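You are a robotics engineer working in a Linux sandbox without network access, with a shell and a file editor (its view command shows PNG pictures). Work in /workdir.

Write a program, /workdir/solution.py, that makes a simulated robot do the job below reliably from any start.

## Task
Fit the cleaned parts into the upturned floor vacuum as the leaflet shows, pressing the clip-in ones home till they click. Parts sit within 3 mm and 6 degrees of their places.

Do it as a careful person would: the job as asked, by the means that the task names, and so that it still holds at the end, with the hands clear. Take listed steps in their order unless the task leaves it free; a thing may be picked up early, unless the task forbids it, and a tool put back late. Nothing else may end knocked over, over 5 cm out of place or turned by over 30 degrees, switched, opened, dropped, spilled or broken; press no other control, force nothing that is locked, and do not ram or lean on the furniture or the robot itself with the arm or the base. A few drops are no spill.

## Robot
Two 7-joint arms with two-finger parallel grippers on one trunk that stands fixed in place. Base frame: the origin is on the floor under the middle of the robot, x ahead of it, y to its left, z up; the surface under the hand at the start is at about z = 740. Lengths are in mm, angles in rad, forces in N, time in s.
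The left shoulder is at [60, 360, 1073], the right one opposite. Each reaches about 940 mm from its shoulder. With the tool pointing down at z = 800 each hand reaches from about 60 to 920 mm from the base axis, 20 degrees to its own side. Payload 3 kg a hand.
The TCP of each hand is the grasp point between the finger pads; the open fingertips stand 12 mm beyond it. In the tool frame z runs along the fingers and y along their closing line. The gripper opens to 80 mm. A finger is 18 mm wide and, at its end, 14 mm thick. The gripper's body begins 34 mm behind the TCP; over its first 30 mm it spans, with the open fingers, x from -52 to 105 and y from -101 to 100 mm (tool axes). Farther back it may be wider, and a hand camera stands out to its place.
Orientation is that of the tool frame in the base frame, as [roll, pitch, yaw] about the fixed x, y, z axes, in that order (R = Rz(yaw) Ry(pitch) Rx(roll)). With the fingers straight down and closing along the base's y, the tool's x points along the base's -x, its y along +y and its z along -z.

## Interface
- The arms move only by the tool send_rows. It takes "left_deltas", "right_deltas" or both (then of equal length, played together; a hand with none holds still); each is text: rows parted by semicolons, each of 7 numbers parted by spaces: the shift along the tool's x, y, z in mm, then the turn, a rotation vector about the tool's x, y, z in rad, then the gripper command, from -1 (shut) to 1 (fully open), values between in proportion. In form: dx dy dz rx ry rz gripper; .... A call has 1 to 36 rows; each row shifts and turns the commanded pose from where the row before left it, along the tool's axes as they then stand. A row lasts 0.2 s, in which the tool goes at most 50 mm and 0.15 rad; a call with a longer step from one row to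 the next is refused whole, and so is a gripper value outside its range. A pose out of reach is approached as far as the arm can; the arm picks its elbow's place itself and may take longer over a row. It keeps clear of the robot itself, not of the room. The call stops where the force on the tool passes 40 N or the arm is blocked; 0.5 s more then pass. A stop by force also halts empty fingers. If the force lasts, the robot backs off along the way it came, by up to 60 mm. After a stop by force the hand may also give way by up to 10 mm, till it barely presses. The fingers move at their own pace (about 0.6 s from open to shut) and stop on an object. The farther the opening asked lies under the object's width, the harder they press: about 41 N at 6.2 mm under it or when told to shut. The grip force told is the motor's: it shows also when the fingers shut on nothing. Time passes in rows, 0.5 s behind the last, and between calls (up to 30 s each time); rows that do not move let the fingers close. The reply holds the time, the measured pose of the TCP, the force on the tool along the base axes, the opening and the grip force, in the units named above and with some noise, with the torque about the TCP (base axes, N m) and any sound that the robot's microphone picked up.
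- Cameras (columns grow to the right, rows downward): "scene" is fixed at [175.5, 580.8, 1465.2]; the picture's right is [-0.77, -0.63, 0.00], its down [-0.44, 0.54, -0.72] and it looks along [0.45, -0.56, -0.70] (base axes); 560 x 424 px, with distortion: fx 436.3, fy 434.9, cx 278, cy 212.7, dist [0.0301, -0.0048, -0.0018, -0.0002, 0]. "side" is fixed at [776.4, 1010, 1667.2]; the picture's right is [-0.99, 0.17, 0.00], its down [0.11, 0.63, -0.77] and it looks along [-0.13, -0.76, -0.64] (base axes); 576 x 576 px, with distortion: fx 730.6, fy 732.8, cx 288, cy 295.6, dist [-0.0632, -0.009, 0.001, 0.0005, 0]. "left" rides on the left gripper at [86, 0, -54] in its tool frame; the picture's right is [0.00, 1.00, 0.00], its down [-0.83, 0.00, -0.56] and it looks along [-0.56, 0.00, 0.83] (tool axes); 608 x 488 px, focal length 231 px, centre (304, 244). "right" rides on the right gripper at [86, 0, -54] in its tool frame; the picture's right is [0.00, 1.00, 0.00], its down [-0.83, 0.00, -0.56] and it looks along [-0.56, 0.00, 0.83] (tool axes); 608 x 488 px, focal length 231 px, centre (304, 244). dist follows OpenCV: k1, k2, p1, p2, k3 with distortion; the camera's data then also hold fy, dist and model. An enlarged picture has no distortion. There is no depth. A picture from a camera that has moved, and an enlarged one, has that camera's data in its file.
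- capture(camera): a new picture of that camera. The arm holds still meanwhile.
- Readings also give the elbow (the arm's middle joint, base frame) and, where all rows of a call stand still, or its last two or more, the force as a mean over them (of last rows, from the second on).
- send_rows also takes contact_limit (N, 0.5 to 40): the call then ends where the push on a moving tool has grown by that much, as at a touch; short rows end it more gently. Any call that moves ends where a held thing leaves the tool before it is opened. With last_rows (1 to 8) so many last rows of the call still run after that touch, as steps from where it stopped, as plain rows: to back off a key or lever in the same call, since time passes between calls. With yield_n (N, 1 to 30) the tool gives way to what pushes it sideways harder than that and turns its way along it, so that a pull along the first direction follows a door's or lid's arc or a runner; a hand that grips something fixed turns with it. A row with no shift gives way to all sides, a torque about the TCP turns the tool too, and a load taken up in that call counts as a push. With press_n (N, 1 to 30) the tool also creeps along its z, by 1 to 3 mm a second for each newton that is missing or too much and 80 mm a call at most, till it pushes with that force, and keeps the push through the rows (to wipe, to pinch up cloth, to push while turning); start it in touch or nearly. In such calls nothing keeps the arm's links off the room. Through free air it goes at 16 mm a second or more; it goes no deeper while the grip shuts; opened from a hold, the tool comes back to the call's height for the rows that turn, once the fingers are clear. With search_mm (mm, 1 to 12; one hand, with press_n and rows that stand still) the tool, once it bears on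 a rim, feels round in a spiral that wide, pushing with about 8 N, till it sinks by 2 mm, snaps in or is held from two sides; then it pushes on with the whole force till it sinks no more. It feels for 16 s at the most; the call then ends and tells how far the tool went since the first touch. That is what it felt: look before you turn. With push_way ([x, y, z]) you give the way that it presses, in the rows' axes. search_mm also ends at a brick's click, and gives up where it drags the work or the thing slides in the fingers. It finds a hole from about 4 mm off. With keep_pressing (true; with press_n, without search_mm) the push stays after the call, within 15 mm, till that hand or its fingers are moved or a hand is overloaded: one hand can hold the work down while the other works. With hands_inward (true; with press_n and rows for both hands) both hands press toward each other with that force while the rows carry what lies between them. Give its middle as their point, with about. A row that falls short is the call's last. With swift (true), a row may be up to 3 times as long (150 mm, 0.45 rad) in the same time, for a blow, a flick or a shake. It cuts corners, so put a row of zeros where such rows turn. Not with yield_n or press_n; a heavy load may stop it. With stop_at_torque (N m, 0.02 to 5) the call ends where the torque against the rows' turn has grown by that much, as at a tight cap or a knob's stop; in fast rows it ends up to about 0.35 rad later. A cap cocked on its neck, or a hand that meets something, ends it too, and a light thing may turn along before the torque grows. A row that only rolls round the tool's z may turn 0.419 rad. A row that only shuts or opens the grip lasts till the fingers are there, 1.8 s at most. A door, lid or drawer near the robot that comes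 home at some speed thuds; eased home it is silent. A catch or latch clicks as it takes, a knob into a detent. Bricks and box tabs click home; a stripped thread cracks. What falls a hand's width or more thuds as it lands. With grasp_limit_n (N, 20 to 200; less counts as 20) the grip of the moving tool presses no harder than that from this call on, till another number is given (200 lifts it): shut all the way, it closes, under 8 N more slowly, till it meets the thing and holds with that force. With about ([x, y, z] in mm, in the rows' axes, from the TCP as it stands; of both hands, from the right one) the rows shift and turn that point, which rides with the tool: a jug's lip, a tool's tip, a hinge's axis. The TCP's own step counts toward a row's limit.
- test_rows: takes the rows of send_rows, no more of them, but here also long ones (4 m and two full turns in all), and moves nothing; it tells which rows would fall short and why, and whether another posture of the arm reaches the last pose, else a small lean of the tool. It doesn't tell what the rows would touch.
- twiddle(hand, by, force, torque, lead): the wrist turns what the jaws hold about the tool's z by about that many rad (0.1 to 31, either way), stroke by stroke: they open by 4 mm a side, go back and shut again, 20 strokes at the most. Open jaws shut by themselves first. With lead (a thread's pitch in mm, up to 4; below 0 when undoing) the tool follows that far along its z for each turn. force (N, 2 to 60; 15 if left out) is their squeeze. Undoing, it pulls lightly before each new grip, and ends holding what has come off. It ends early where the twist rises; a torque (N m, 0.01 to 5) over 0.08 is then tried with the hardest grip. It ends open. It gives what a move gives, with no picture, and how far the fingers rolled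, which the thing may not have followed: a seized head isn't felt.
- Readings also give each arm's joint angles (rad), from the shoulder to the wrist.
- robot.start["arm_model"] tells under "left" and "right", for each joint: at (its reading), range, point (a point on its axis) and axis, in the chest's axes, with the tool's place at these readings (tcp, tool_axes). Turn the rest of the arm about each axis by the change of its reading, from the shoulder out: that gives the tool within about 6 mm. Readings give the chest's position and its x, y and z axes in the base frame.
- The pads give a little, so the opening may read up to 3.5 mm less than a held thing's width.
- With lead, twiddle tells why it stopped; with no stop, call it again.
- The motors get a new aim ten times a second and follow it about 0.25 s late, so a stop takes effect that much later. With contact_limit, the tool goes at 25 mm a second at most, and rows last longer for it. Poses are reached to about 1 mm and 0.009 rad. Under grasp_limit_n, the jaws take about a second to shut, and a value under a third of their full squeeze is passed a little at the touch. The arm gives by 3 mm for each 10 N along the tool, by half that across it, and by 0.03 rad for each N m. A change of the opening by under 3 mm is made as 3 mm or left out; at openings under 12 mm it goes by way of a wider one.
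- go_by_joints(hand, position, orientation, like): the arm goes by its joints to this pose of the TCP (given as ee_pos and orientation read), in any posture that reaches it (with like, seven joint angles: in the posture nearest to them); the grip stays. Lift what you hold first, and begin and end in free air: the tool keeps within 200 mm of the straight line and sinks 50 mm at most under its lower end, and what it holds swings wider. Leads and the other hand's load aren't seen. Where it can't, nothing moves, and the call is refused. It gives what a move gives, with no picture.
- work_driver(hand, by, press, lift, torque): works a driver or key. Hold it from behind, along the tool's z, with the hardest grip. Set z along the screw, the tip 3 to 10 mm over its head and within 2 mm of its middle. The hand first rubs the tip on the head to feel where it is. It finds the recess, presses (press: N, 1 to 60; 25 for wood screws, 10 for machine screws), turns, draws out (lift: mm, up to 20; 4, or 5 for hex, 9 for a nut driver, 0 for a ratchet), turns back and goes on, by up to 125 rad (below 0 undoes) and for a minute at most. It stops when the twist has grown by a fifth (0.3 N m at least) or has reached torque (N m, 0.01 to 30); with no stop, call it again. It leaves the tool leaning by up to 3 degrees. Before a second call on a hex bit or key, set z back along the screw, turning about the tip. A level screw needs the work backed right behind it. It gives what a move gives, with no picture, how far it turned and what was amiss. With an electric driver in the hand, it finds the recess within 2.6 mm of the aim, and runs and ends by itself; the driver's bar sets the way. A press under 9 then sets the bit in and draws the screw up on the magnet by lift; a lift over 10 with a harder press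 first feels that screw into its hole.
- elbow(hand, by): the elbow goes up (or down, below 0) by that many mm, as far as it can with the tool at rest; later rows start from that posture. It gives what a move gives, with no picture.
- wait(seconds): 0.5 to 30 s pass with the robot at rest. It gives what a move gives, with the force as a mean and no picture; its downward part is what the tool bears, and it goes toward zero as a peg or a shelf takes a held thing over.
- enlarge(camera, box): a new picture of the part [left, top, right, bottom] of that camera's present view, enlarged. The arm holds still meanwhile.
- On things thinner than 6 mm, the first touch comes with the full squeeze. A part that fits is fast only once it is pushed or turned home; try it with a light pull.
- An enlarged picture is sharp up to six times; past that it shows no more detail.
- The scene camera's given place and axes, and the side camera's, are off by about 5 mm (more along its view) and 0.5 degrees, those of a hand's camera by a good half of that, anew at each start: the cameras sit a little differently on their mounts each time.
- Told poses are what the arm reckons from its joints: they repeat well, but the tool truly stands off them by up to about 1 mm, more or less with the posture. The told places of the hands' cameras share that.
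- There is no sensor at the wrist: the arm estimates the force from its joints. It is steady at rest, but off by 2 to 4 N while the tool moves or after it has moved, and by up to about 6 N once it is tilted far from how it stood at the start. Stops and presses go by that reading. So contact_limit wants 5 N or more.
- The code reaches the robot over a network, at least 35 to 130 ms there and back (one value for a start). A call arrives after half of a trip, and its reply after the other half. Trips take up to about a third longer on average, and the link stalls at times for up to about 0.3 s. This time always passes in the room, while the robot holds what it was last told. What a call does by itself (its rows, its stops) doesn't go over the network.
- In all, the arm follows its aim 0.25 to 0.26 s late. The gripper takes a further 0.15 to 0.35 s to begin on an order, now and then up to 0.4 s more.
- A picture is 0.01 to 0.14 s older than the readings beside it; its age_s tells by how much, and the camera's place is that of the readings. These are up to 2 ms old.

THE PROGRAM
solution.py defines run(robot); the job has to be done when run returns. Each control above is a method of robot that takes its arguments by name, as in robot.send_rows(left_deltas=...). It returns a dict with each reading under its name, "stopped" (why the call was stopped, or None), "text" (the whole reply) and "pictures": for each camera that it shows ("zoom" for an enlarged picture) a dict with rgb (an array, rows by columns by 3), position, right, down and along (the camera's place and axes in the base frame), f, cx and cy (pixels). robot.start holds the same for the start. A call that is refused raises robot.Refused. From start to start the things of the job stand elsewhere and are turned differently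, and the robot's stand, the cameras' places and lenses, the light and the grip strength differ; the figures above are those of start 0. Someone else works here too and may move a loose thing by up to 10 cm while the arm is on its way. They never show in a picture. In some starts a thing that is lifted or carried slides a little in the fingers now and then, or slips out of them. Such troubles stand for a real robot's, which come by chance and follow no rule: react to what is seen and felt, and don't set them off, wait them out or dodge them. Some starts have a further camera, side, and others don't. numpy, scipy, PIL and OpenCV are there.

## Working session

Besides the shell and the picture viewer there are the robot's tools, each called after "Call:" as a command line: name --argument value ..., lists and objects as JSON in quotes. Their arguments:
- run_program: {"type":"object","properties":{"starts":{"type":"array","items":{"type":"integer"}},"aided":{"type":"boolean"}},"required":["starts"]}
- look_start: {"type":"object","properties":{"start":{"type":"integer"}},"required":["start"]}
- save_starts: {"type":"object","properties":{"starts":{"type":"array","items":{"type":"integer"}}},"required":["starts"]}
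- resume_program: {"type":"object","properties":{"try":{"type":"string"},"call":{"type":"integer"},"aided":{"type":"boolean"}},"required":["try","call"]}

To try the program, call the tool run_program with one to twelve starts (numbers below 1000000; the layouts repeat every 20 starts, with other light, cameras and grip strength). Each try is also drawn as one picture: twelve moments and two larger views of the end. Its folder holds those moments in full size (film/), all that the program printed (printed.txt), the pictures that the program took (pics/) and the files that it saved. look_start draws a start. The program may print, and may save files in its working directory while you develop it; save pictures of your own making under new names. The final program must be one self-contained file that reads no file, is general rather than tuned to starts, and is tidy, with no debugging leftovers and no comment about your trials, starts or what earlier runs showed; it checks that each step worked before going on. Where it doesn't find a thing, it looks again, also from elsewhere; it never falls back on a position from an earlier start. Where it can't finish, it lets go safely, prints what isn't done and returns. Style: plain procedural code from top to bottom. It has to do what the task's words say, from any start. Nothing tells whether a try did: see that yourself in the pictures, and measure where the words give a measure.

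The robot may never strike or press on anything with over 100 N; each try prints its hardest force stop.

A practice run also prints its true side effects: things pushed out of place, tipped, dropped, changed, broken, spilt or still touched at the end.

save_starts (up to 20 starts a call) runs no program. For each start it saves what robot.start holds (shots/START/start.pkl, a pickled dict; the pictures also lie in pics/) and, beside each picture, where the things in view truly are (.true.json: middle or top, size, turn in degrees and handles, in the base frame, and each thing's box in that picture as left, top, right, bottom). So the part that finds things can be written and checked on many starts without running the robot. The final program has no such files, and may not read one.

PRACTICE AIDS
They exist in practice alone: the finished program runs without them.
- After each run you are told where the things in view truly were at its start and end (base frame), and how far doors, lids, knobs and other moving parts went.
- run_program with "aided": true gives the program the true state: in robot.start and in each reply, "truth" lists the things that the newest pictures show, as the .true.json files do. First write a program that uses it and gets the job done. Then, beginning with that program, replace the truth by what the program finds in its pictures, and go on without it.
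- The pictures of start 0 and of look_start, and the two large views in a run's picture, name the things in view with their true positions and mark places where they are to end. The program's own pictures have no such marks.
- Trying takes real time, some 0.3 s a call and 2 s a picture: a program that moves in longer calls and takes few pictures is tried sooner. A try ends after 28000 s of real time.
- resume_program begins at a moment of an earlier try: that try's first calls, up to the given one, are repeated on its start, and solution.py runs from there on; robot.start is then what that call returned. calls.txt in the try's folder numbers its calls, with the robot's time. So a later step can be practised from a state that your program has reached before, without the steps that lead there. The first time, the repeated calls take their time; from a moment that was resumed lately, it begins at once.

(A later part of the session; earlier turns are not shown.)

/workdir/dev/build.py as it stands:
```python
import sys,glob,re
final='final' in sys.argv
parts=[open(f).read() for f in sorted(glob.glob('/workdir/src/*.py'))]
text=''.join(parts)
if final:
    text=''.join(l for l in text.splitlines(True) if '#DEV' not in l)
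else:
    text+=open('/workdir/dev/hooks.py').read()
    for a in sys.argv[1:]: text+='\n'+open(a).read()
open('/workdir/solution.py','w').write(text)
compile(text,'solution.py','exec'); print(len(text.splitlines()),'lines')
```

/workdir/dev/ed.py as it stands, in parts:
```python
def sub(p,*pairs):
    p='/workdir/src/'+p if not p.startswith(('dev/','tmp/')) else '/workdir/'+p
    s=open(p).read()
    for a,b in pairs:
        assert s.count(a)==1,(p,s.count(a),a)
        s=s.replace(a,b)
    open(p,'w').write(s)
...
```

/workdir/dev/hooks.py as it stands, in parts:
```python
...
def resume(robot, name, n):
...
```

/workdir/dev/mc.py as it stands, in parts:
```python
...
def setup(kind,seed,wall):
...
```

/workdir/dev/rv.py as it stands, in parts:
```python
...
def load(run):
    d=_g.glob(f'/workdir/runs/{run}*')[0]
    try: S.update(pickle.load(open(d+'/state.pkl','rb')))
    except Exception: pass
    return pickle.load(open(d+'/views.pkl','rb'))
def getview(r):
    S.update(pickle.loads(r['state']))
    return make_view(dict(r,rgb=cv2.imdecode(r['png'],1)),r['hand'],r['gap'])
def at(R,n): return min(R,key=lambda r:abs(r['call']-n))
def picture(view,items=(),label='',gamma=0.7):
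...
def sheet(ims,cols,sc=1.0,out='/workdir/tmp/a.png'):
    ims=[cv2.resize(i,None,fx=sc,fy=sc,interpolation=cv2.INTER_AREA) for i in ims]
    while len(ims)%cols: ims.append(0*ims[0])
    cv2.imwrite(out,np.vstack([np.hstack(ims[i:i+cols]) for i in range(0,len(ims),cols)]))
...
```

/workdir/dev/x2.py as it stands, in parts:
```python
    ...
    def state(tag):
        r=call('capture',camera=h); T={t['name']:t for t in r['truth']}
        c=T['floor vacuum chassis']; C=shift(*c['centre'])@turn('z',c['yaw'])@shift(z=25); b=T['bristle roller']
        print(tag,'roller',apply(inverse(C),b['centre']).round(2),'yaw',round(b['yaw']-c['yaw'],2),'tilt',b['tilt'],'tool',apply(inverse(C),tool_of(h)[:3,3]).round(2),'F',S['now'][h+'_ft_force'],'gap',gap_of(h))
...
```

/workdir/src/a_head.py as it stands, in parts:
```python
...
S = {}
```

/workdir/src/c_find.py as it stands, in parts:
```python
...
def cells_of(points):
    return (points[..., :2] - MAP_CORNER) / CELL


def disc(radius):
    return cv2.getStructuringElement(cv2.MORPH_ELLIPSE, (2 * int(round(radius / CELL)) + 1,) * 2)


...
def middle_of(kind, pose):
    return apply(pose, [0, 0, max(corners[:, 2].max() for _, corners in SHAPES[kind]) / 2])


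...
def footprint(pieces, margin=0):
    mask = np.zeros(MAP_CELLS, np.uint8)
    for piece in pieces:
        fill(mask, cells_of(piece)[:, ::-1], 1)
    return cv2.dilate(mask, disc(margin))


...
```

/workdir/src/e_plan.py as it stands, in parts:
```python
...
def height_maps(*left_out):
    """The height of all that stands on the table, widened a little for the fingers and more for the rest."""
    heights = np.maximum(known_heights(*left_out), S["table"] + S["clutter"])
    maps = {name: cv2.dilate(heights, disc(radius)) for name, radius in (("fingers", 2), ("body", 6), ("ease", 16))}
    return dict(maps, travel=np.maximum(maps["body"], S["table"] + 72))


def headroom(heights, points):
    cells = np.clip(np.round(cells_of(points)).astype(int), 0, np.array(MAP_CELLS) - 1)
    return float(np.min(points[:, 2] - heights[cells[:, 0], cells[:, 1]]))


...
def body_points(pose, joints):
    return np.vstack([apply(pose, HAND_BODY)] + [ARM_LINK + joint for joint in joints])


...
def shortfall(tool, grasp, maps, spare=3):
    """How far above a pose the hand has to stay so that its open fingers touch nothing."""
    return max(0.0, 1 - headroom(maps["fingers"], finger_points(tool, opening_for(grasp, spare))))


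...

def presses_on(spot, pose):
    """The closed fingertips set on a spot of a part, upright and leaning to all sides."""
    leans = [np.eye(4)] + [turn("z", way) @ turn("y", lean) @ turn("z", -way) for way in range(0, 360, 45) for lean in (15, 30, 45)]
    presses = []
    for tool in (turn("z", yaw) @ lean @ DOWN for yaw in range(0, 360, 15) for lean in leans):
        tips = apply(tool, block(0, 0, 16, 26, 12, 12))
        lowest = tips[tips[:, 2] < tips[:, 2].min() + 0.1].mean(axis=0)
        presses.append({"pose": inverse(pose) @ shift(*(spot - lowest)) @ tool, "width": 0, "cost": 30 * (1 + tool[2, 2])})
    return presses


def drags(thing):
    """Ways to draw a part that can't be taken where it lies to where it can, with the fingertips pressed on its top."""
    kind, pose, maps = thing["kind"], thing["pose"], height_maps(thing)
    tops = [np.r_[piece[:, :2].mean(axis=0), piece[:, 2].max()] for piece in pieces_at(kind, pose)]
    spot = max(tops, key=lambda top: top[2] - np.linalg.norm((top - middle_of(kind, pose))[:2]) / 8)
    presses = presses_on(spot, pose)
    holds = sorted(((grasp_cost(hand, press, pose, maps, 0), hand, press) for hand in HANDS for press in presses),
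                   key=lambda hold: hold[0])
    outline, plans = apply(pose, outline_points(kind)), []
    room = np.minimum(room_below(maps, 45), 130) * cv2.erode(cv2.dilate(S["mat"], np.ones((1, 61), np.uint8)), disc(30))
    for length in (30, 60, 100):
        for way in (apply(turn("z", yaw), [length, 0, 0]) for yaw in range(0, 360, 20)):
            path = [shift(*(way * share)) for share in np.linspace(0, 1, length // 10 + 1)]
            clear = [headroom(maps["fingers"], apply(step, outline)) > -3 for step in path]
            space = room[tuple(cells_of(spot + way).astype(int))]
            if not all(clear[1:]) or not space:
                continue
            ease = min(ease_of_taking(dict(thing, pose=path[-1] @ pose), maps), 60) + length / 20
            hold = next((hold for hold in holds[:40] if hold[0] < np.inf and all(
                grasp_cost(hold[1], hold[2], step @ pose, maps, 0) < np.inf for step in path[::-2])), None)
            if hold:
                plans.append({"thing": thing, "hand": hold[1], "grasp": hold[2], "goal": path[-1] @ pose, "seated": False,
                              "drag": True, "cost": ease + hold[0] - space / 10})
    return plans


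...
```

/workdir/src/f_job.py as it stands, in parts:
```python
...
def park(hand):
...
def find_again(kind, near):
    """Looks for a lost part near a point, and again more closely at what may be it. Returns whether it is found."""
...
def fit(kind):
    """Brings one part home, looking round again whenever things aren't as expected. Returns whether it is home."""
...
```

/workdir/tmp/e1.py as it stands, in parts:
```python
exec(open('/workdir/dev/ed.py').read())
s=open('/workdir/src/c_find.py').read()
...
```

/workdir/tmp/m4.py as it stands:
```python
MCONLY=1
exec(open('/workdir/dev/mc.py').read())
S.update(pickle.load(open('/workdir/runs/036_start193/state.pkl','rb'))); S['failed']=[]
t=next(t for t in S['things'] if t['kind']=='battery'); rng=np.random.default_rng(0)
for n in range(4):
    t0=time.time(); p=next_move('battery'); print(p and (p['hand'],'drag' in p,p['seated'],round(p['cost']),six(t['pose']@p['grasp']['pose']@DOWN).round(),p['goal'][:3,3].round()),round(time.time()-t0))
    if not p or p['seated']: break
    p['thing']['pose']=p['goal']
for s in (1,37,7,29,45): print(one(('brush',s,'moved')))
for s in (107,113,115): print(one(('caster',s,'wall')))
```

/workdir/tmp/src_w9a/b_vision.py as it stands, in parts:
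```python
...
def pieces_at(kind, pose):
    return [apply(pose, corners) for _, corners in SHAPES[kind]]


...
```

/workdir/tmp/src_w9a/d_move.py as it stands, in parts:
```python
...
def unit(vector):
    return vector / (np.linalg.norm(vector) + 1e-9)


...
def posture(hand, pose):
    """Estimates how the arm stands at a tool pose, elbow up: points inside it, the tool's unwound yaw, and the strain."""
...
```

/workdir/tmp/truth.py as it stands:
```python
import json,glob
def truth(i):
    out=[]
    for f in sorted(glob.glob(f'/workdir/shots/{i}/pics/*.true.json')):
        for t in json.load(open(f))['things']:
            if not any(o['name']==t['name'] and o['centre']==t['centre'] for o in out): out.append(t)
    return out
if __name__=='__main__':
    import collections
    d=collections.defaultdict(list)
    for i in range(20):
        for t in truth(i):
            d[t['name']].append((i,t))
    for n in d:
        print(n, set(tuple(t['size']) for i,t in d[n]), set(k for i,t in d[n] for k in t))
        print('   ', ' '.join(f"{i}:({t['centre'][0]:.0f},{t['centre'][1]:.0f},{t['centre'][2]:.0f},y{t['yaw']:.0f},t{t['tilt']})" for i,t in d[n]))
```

```bash
cd /workdir; cat > tmp/m5.py <<'E'
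MCONLY=1
exec(open('/workdir/dev/mc.py').read())
import collections
def why(t):
    kind,pose,maps=t['kind'],t['pose'],height_maps(t); tops=[np.r_[p[:,:2].mean(axis=0),p[:,2].max()] for p in pieces_at(kind,pose)]
    spot=max(tops,key=lambda top: top[2]-np.linalg.norm((top-middle_of(kind,pose))[:2])/8); C=collections.Counter()
    for pr in presses_on(spot,pose):
        tool=pose@pr['pose']; j,_,st=posture('right',tool)
        C[('roll',) if abs(tool[2,1])>.65 else ('fing'*(shortfall(tool,pr,maps,5)>0),'reach'*bool(st==np.inf),'body'*(headroom(maps['body'],body_points(tool,j))<4))]+=1
    print(kind,spot.round(),dict(C))
    im=cv2.applyColorMap(np.uint8(np.clip(maps['fingers']-740,0,255)),cv2.COLORMAP_JET); im[footprint(pieces_at(kind,pose))>0]=255; im[(S['mat']-cv2.erode(S['mat'],disc(2)))>0]=0
    c=cells_of(spot).astype(int); ims.append(cv2.resize(im[c[0]-90:c[0]+70,c[1]-80:c[1]+80][::-1,::-1],None,fx=2,fy=2))
ims=[]
S.update(pickle.load(open('/workdir/runs/036_start193/state.pkl','rb'))); why(next(t for t in S['things'] if t['kind']=='battery'))
for a in (('brush',1,'moved'),('brush',37,'moved'),('caster',107,'wall')): why(setup(*a)[0])
sheet(ims,4)
E
OMP_NUM_THREADS=1 timeout 570 python3 tmp/m5.py
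```

```text
battery [ 880. -238.  761.] {('', 'reach', 'body'): 450, ('roll',): 48, ('', '', 'body'): 102}
brush [ 831. -187.  756.] {('', '', 'body'): 214, ('', 'reach', 'body'): 338, ('roll',): 48}
brush [ 822. -175.  756.] {('', '', 'body'): 227, ('', 'reach', 'body'): 301, ('roll',): 48, ('fing', 'reach', 'body'): 19, ('fing', '', 'body'): 5}
caster [478. -10. 768.] {('fing', '', 'body'): 302, ('roll',): 48, ('fing', '', ''): 77, ('fing', 'reach', 'body'): 53, ('fing', 'reach', ''): 110, ('', '', ''): 4, ('', '', 'body'): 4, ('', 'reach', 'body'): 2}
```

View /workdir/tmp/a.png

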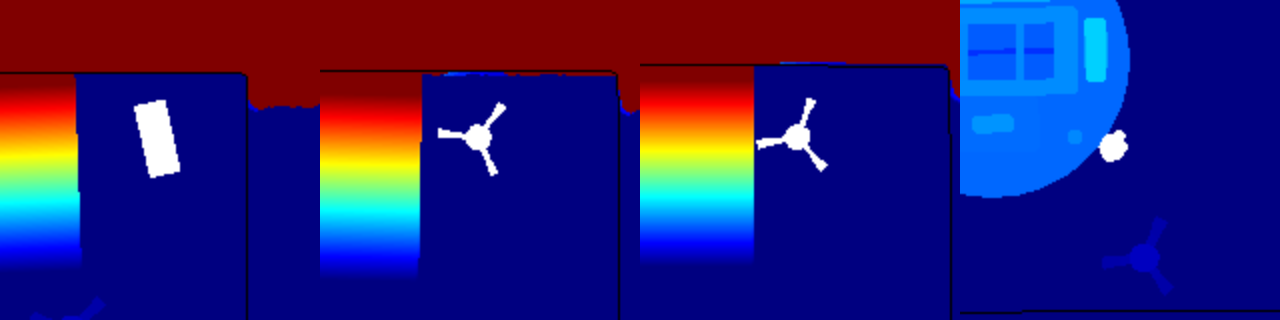

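```bash
cd /workdir; cat > tmp/m6.py <<'E'
exec(open('/workdir/dev/rv.py').read())
R=load('036_start193'); ims=[picture(getview(at(R,c)),label=c) for c in (20,23,95,98)]
a=cv2.imread('/workdir/start0/pics/000_side.png'); b=cv2.imread('/workdir/start0/pics/000_scene.png')
sheet(ims+[cv2.resize(i,(608,488)) for i in (a,b)],3,0.8); print(S['front'],S['back'])
E
python3 tmp/m6.py
```

```text
304.0 946.0
```

View /workdir/tmp/a.png

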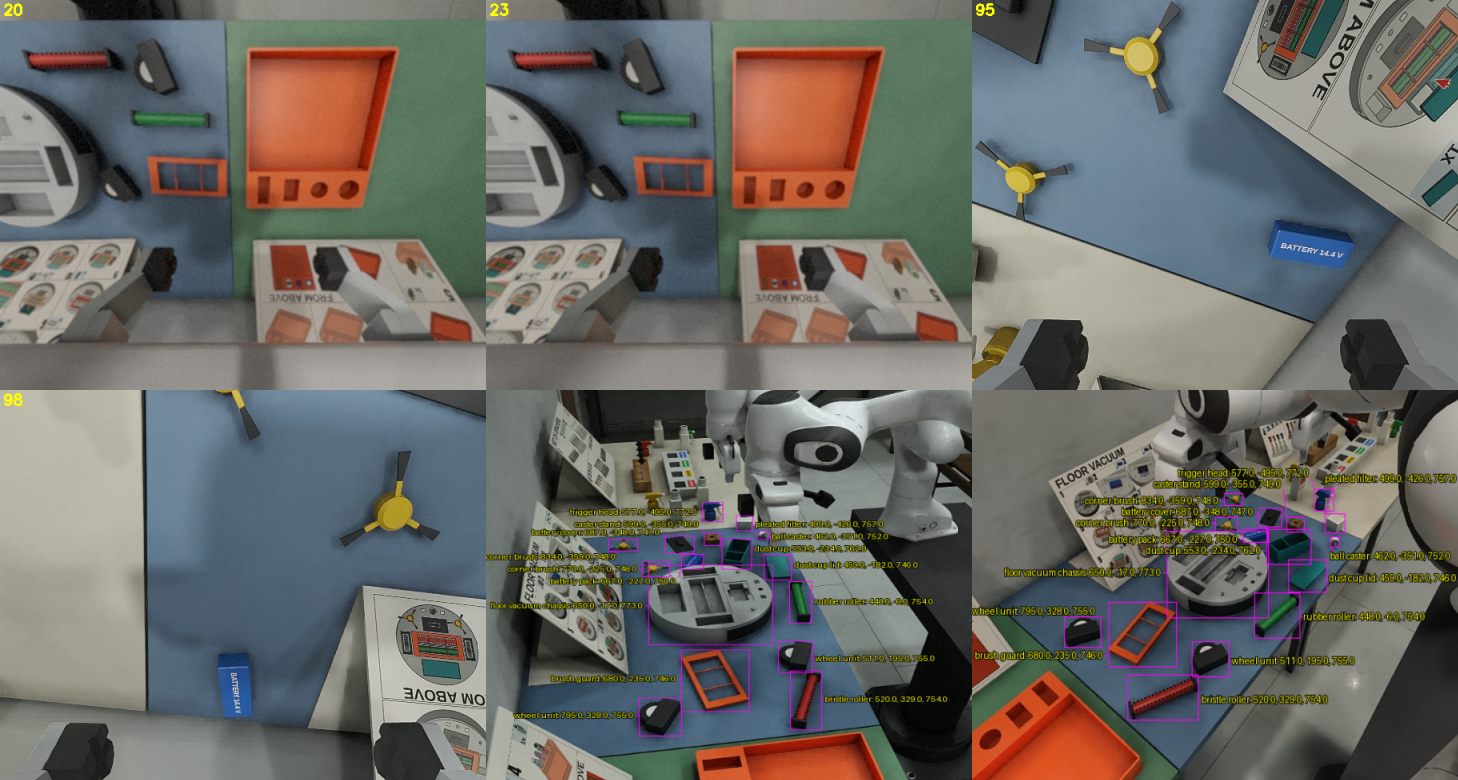

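```bash
cd /workdir; cat > tmp/e.py <<'E'
exec(open('/workdir/dev/ed.py').read())
sub('e_plan.py',('''    tops = [np.r_[piece[:, :2].mean(axis=0), piece[:, 2].max()] for piece in pieces_at(kind, pose)]
    spot = max(tops, key=lambda top: top[2] - np.linalg.norm((top - middle_of(kind, pose))[:2]) / 8)
    presses = presses_on(spot, pose)
''','''    tops = [piece[piece[:, 2] > piece[:, 2].max() - 0.3] for piece in pieces_at(kind, pose)]
    top = max(tops, key=lambda top: top[0, 2] - np.linalg.norm((top.mean(axis=0) - middle_of(kind, pose))[:2]) / 8)
    middle, nearest = top.mean(axis=0), top[np.argmin(top[:, 0])]
    presses = presses_on(middle, pose, 0) + presses_on(nearest + 8 * unit(middle - nearest), pose, 10)
'''),('def presses_on(spot, pose):','def presses_on(spot, pose, cost):'),('"cost": 30 * (1 + tool[2, 2])','"cost": cost + 30 * (1 + tool[2, 2])'))
E
python3 tmp/e.py; sed -i '/^for s in/d' tmp/m4.py; OMP_NUM_THREADS=1 timeout 570 python3 tmp/m4.py; OMP_NUM_THREADS=1 timeout 400 python3 dev/sim.py 2 18 12 14 2>&1 | cut -c1-200
```

```text
Traceback (most recent call last):
  File "/workdir/dev/sim.py", line 49, in <module>
    print(a,' '.join(simulate()),f'({time.time()-t0:.0f}s)',flush=True)
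                     ~~~~~~~~^^
  File "/workdir/dev/sim.py", line 33, in simulate
    plan=next_move(step[0])
  File "<string>", line 546, in next_move
  File "<string>", line 342, in drags
NameError: name 'spot' is not definedTraceback (most recent call last):
  File "/workdir/tmp/m4.py", line 6, in <module>
    t0=time.time(); p=next_move('battery'); print(p and (p['hand'],'drag' in p,p['seated'],round(p['cost']),six(t['pose']@p['grasp']['pose']@DOWN).round(),p['goal'][:3,3].round()),round(time.time()-t0))
                      ~~~~~~~~~^^^^^^^^^^^
  File "<string>", line 546, in next_move
  File "<string>", line 342, in drags
NameError: name 'spot' is not defined
```

```bash
cd /workdir; sed -i 's/cells_of(spot + way)/cells_of(middle + way)/' src/e_plan.py; OMP_NUM_THREADS=1 timeout 570 python3 tmp/m4.py; OMP_NUM_THREADS=1 timeout 400 python3 dev/sim.py 2 18 12 14 2>&1 | cut -c1-200; grep -E "DRAG|dragged" runs/036_start19[24]/log.txt | cut -c1-170
```

```text
('right', True, False, 4, array([ 853., -233.,  776.,   12.,  -28.,   44.]), array([ 804., -303.,  740.])) 6
('right', False, np.True_, 3, array([ 804., -303.,  763.,   -0.,    0.,   13.]), array([475.,  91., 774.])) 0
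2 whee~-6[402] whee>26[264] whee>13[338] cast>12[307] (38s)
18 whee>23[344] whee>13[366] whee>26[260] whee>13[346] brus~-7[494] (41s)
12 bris=14 guar~-7[258] whee>14[244] whee>24[437] whee>14[336] (31s)
14 filt~2[131] whee>13[362] whee>23[408] whee>13[366] cast>19[227] (48s)
runs/036_start192/log.txt:[246 t391] ===== guard left [-29,-12.9,17.6,24.7,22.8,-92.2] [505.6,365.8,740.2] False -7.5 DRAG 
runs/036_start192/log.txt:[258 t412] dragged [10.4,-59.1,0.0] [11.3,-58.2,7.5] None
runs/036_start194/log.txt:[313 t458] ===== filter right [8.6,-9.7,41.4,12.7,28.2,-47.4] [381,-396.3,740.2] False 5.33 DRAG 
runs/036_start194/log.txt:[325 t481] dragged [-94,34.2,0.0] [-92.9,34.8,9.0] None
```

```bash
cd /workdir; cat dev/x173.py; sed -n 100,110p runs/036_start193/calls.txt | cut -c1-100; cat > dev/x193.py <<'E'
def _run(robot):
    resume(robot,'036_start193',104); S['things']=[t for t in S['things'] if t['kind']!='battery']; S['stale']=False
    print(find_again('battery',np.array([880,-239,750.]))); print(fit('battery')); park(S['active'])
E
python3 dev/build.py dev/x193.py
```

```text
def _run(robot):
    resume(robot,'030_start173',399); _N[0]=393
    find_again('wheel')
    steps_from(8)
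100 169.8 s send_rows
101 170.0 s enlarge
102 170.3 s test_rows
103 175.3 s send_rows
104 175.4 s enlarge
105 186.2 s test_rows
106 190.3 s send_rows
107 190.4 s capture
108 190.7 s test_rows
109 193.1 s send_rows
110 193.2 s capture
1971 lines
```

Call:
resume_program --try "036_start193" --call 104

```text
start 193: the program ran to its end; ended at 277 s after 68 calls; force stops 0; side effects: none; picture: runs/037_start193/film.png
truly, at the start (base frame, mm): floor vacuum chassis middle [539.0, 90.0, 773.0], turned -90.0 degrees; bristle roller middle [367.0, 241.0, 754.0], turned -89.0 degrees; rubber roller middle [463.0, 401.0, 754.0], turned -92.0 degrees; battery pack middle [787.0, -246.0, 750.0], turned 14.0 degrees; dust cup middle [416.0, -124.0, 762.0], turned -75.0 degrees; pleated filter middle [392.0, -260.0, 757.0], turned -34.0 degrees; brush guard middle [580.0, 420.0, 746.0], turned -93.0 degrees; wheel unit middle [384.0, 379.0, 755.0], turned -71.0 degrees; wheel unit middle [600.0, 263.0, 755.0], turned -61.0 degrees; battery cover middle [597.0, -146.0, 747.0], turned -95.0 degrees; ball caster middle [335.0, -165.0, 752.0], turned 20.0 degrees; corner brush middle [681.0, -155.0, 748.0], turned -167.0 degrees; corner brush middle [632.0, -277.0, 748.0], turned 36.0 degrees; dust cup lid middle [507.0, -149.0, 746.0], turned -86.0 degrees; caster stand middle [499.0, -255.0, 749.0], turned -90.0 degrees; red label bottle middle [579.0, -400.0, 800.0], turned -90.0 degrees
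truly, at the end (base frame, mm): floor vacuum chassis middle [539.0, 90.0, 773.0], turned -90.0 degrees; bristle roller middle [367.0, 241.0, 754.0], turned -89.0 degrees; rubber roller middle [463.0, 401.0, 754.0], turned -92.0 degrees; battery pack middle [476.0, 90.0, 784.0], turned 90.0 degrees; dust cup middle [416.0, -124.0, 762.0], turned -75.0 degrees; pleated filter middle [392.0, -260.0, 757.0], turned -34.0 degrees; brush guard middle [580.0, 420.0, 746.0], turned -93.0 degrees; wheel unit middle [384.0, 379.0, 755.0], turned -71.0 degrees; wheel unit middle [600.0, 263.0, 755.0], turned -61.0 degrees; battery cover middle [597.0, -146.0, 747.0], turned -95.0 degrees; ball caster middle [335.0, -165.0, 752.0], turned 20.0 degrees; corner brush middle [681.0, -155.0, 748.0], turned -167.0 degrees; corner brush middle [632.0, -277.0, 748.0], turned 36.0 degrees; dust cup lid middle [507.0, -149.0, 746.0], turned -86.0 degrees
True
True
calls 172 t 277 real 147 MB 424 surveys 4 {'=====': 2, 'DRAG': 1, 'again': 1}
```

```bash
cd /workdir; ls; wc -l src/*.py
```

```text
dev
pics
runs
shots
solution.py
src
start0
tmp
  126 src/a_head.py
  271 src/b_vision.py
  386 src/c_find.py
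  148 src/d_move.py
  356 src/e_plan.py
  609 src/f_job.py
 1896 total
```

```bash
cd /workdir; cp -r src tmp/src_w10a; python3 dev/build.py; python3 -c "import ast;ast.parse(open('solution.py').read())"; wc -l solution.py; cat src/a_head.py
```

```text
1967 lines
1967 solution.py
"""Fits the loose parts into the upturned floor vacuum in the order of its leaflet.

Lengths are in mm and angles in degrees. Poses are 4 x 4 matrices. A part's own frame has its
origin under its middle and lies parallel to the chassis' frame once the part is fitted.
"""
import cv2
import numpy as np
from scipy.ndimage import gaussian_filter1d
from scipy.spatial import ConvexHull
from scipy.spatial.transform import Rotation


# ---------------------------------------------------------------- poses and shapes

def shift(x=0.0, y=0.0, z=0.0):
    pose = np.eye(4)
    pose[:3, 3] = x, y, z
    return pose


def turn(axis, degrees):
    i, j = {"x": (1, 2), "y": (2, 0), "z": (0, 1)}[axis]
    pose = np.eye(4)
    pose[i, i] = pose[j, j] = np.cos(np.radians(degrees))
    pose[j, i] = np.sin(np.radians(degrees))
    pose[i, j] = -pose[j, i]
    return pose


def nudge(step):
    """The pose for a shift (mm) and a rotation vector (degrees)."""
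    pose = shift(*step[:3])
    pose[:3, :3] = Rotation.from_rotvec(np.radians(step[3:])).as_matrix()
    return pose


def apply(pose, points):
    return np.asarray(points, float) @ pose[:3, :3].T + pose[:3, 3]


def inverse(pose):
    return np.linalg.inv(pose)


def angle_between(a, b):
    return np.degrees(np.arccos(np.clip((np.trace(a[:3, :3].T @ b[:3, :3]) - 1) / 2, -1, 1)))


def alike(a, b, distance):
    return angle_between(a, b) < 13 and np.linalg.norm((a - b)[:3, 3]) < distance


def block(x, y, length, width, bottom, top, rounding=0.0):
    """The corners of a box with rounded edges."""
    octant = [[1, 0, 0], [0, 1, 0], [0, 0, 1], [.71, .71, 0], [.71, 0, .71], [0, .71, .71], [.58, .58, .58]]
    half = np.array([length, width, top - bottom]) / 2
    corner = half - rounding + rounding * np.array(octant if rounding else octant[:1])
    signs = [(a, b, c) for a in (-1, 1) for b in (-1, 1) for c in (-1, 1)]
    return np.vstack([corner * s for s in signs]) + [x, y, (bottom + top) / 2]


def lathe(*profile, sides=36):
    """The corners of a body of revolution about z, from (radius, z) pairs."""
    around = np.linspace(0, 2 * np.pi, sides, endpoint=False)
    return np.vstack([np.c_[r * np.cos(around), r * np.sin(around), np.full(sides, z)] for r, z in profile])


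def axle(radius, length, height):
    return apply(shift(z=height) @ turn("y", 90), lathe((radius, -length / 2), (radius, length / 2)))


def roller_shape(colour, *fins):
    return [("black", block(x, 0, 7, 28, 0, 28, 2)) for x in (-69.5, 69.5)] + [*fins, (colour, axle(10.5, 132, 14))]


def brush_shape():
    tuft = np.array([(r, s * w, z) for r, w in ((22, 1.6), (40, 4)) for s in (-1, 1) for z in (9.3, 10.7)])
    pieces = [("yellow", lathe((12, 0), (12, 13.5), (9, 16)))]
    for arm in (turn("z", a) for a in (0, 120, 240)):
        pieces += [("yellow", apply(arm, block(16.5, 0, 11, 4, 8.5, 11.5))), ("black", apply(arm, tuft))]
    return pieces


SHAPES = {
    "battery": [("blue", block(0, 0, 72, 30, 0, 21, 1.6))],
    "cover": [("black", block(0, 0, 86, 50, 0, 4, 1)), ("black", block(0, 0, 36, 12, 2, 14, 2))],
    "rubber roller": roller_shape("green", ("green", block(0, 0, 126, 20, 4, 24, 1))),
    "bristle roller": roller_shape("red"),
    "guard": [("orange", block(0, y, 166, 10, 0, 12, 1.5)) for y in (-36, 36)]
    + [("orange", block(x, 0, 18, 66, 4.5, 12, 1.5)) for x in (-74, 74)]
    + [("orange", block(x, 0, 2.2, 66, 9, 11.2, 0.6)) for x in (-28, 28)],
    "cup": [("teal", block(0, 0, 118, 50, 0, 44, 0.8))],
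    "filter": [("white", block(0, 0, 39, 42, 0, 35, 2))],
    "lid": [("teal", block(0, 0, 118, 50, 4.6, 12.8, 1.6)), ("teal", block(0, 0, 111, 43, 0, 5))],
    "wheel": [("black", block(0, 0, 30, 76, 0, 34, 2)), ("black", axle(28.6, 15, 32)),
              ("white", axle(17, 17, 32))],
    "brush": brush_shape(),
    "caster": [("white", lathe((11, 13), (12, 14), (12, 25), (11, 26))), ("steel", lathe((4, 0), (5, 1), (5, 13))),
               ("black", lathe((8.9, 26), (7.8, 30.3), (4.5, 33.7), (0.1, 34.9)))],
}

CHASSIS_RADIUS, DECK_HEIGHT = 135, 58
LABEL = block(87, 69, 40, 26, 0, 0)
# The hollows in the deck: middle, length, width, and the heights of rim and floor.
POCKETS = [(-104, 8, 31.4, 77.4, 0, -34), (104, 8, 31.4, 77.4, 0, -34), (0, 85, 119.8, 51.8, 0, -35.5),
           (0, 8, 167.7, 83.7, 0, -3), (0, 8, 148, 62, -3, -27), (0, -64, 87.7, 51.7, 0, -3), (0, -64, 73.8, 31.9, -3, -24.5)]

# The leaflet's order: the part, where it sits in the chassis or the cup, and how many turns of it look alike.
STEPS = [("battery", "chassis", (0, -64, -24.5), 2),
         ("cover", "chassis", (0, -64, -3), 2),
         ("rubber roller", "chassis", (0, 24.25, -27), 2),
         ("bristle roller", "chassis", (0, -8.25, -27), 2),
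         ("guard", "chassis", (0, 8, -3), 2),
         ("cup", "chassis", (0, 85, -35.5), 1),
         ("filter", "cup", (35.8, 0, 2.4), 2),
         ("lid", "cup", (0, 0, 39.2), 1),
         ("wheel", "chassis", (-104, 8, -34), 2),
         ("wheel", "chassis", (104, 8, -34), 2),
         ("caster", "chassis", (0, -113, -13), 24),
         ("brush", "chassis", (-82, -78, 0), 3),
         ("brush", "chassis", (82, -78, 0), 3)]

HANDS = ("left", "right")
DOWN = turn("y", 180)
CAMERA_ON_TOOL = shift(86, 0, -54) @ turn("y", -34.22) @ turn("z", 90)
S = {}
```

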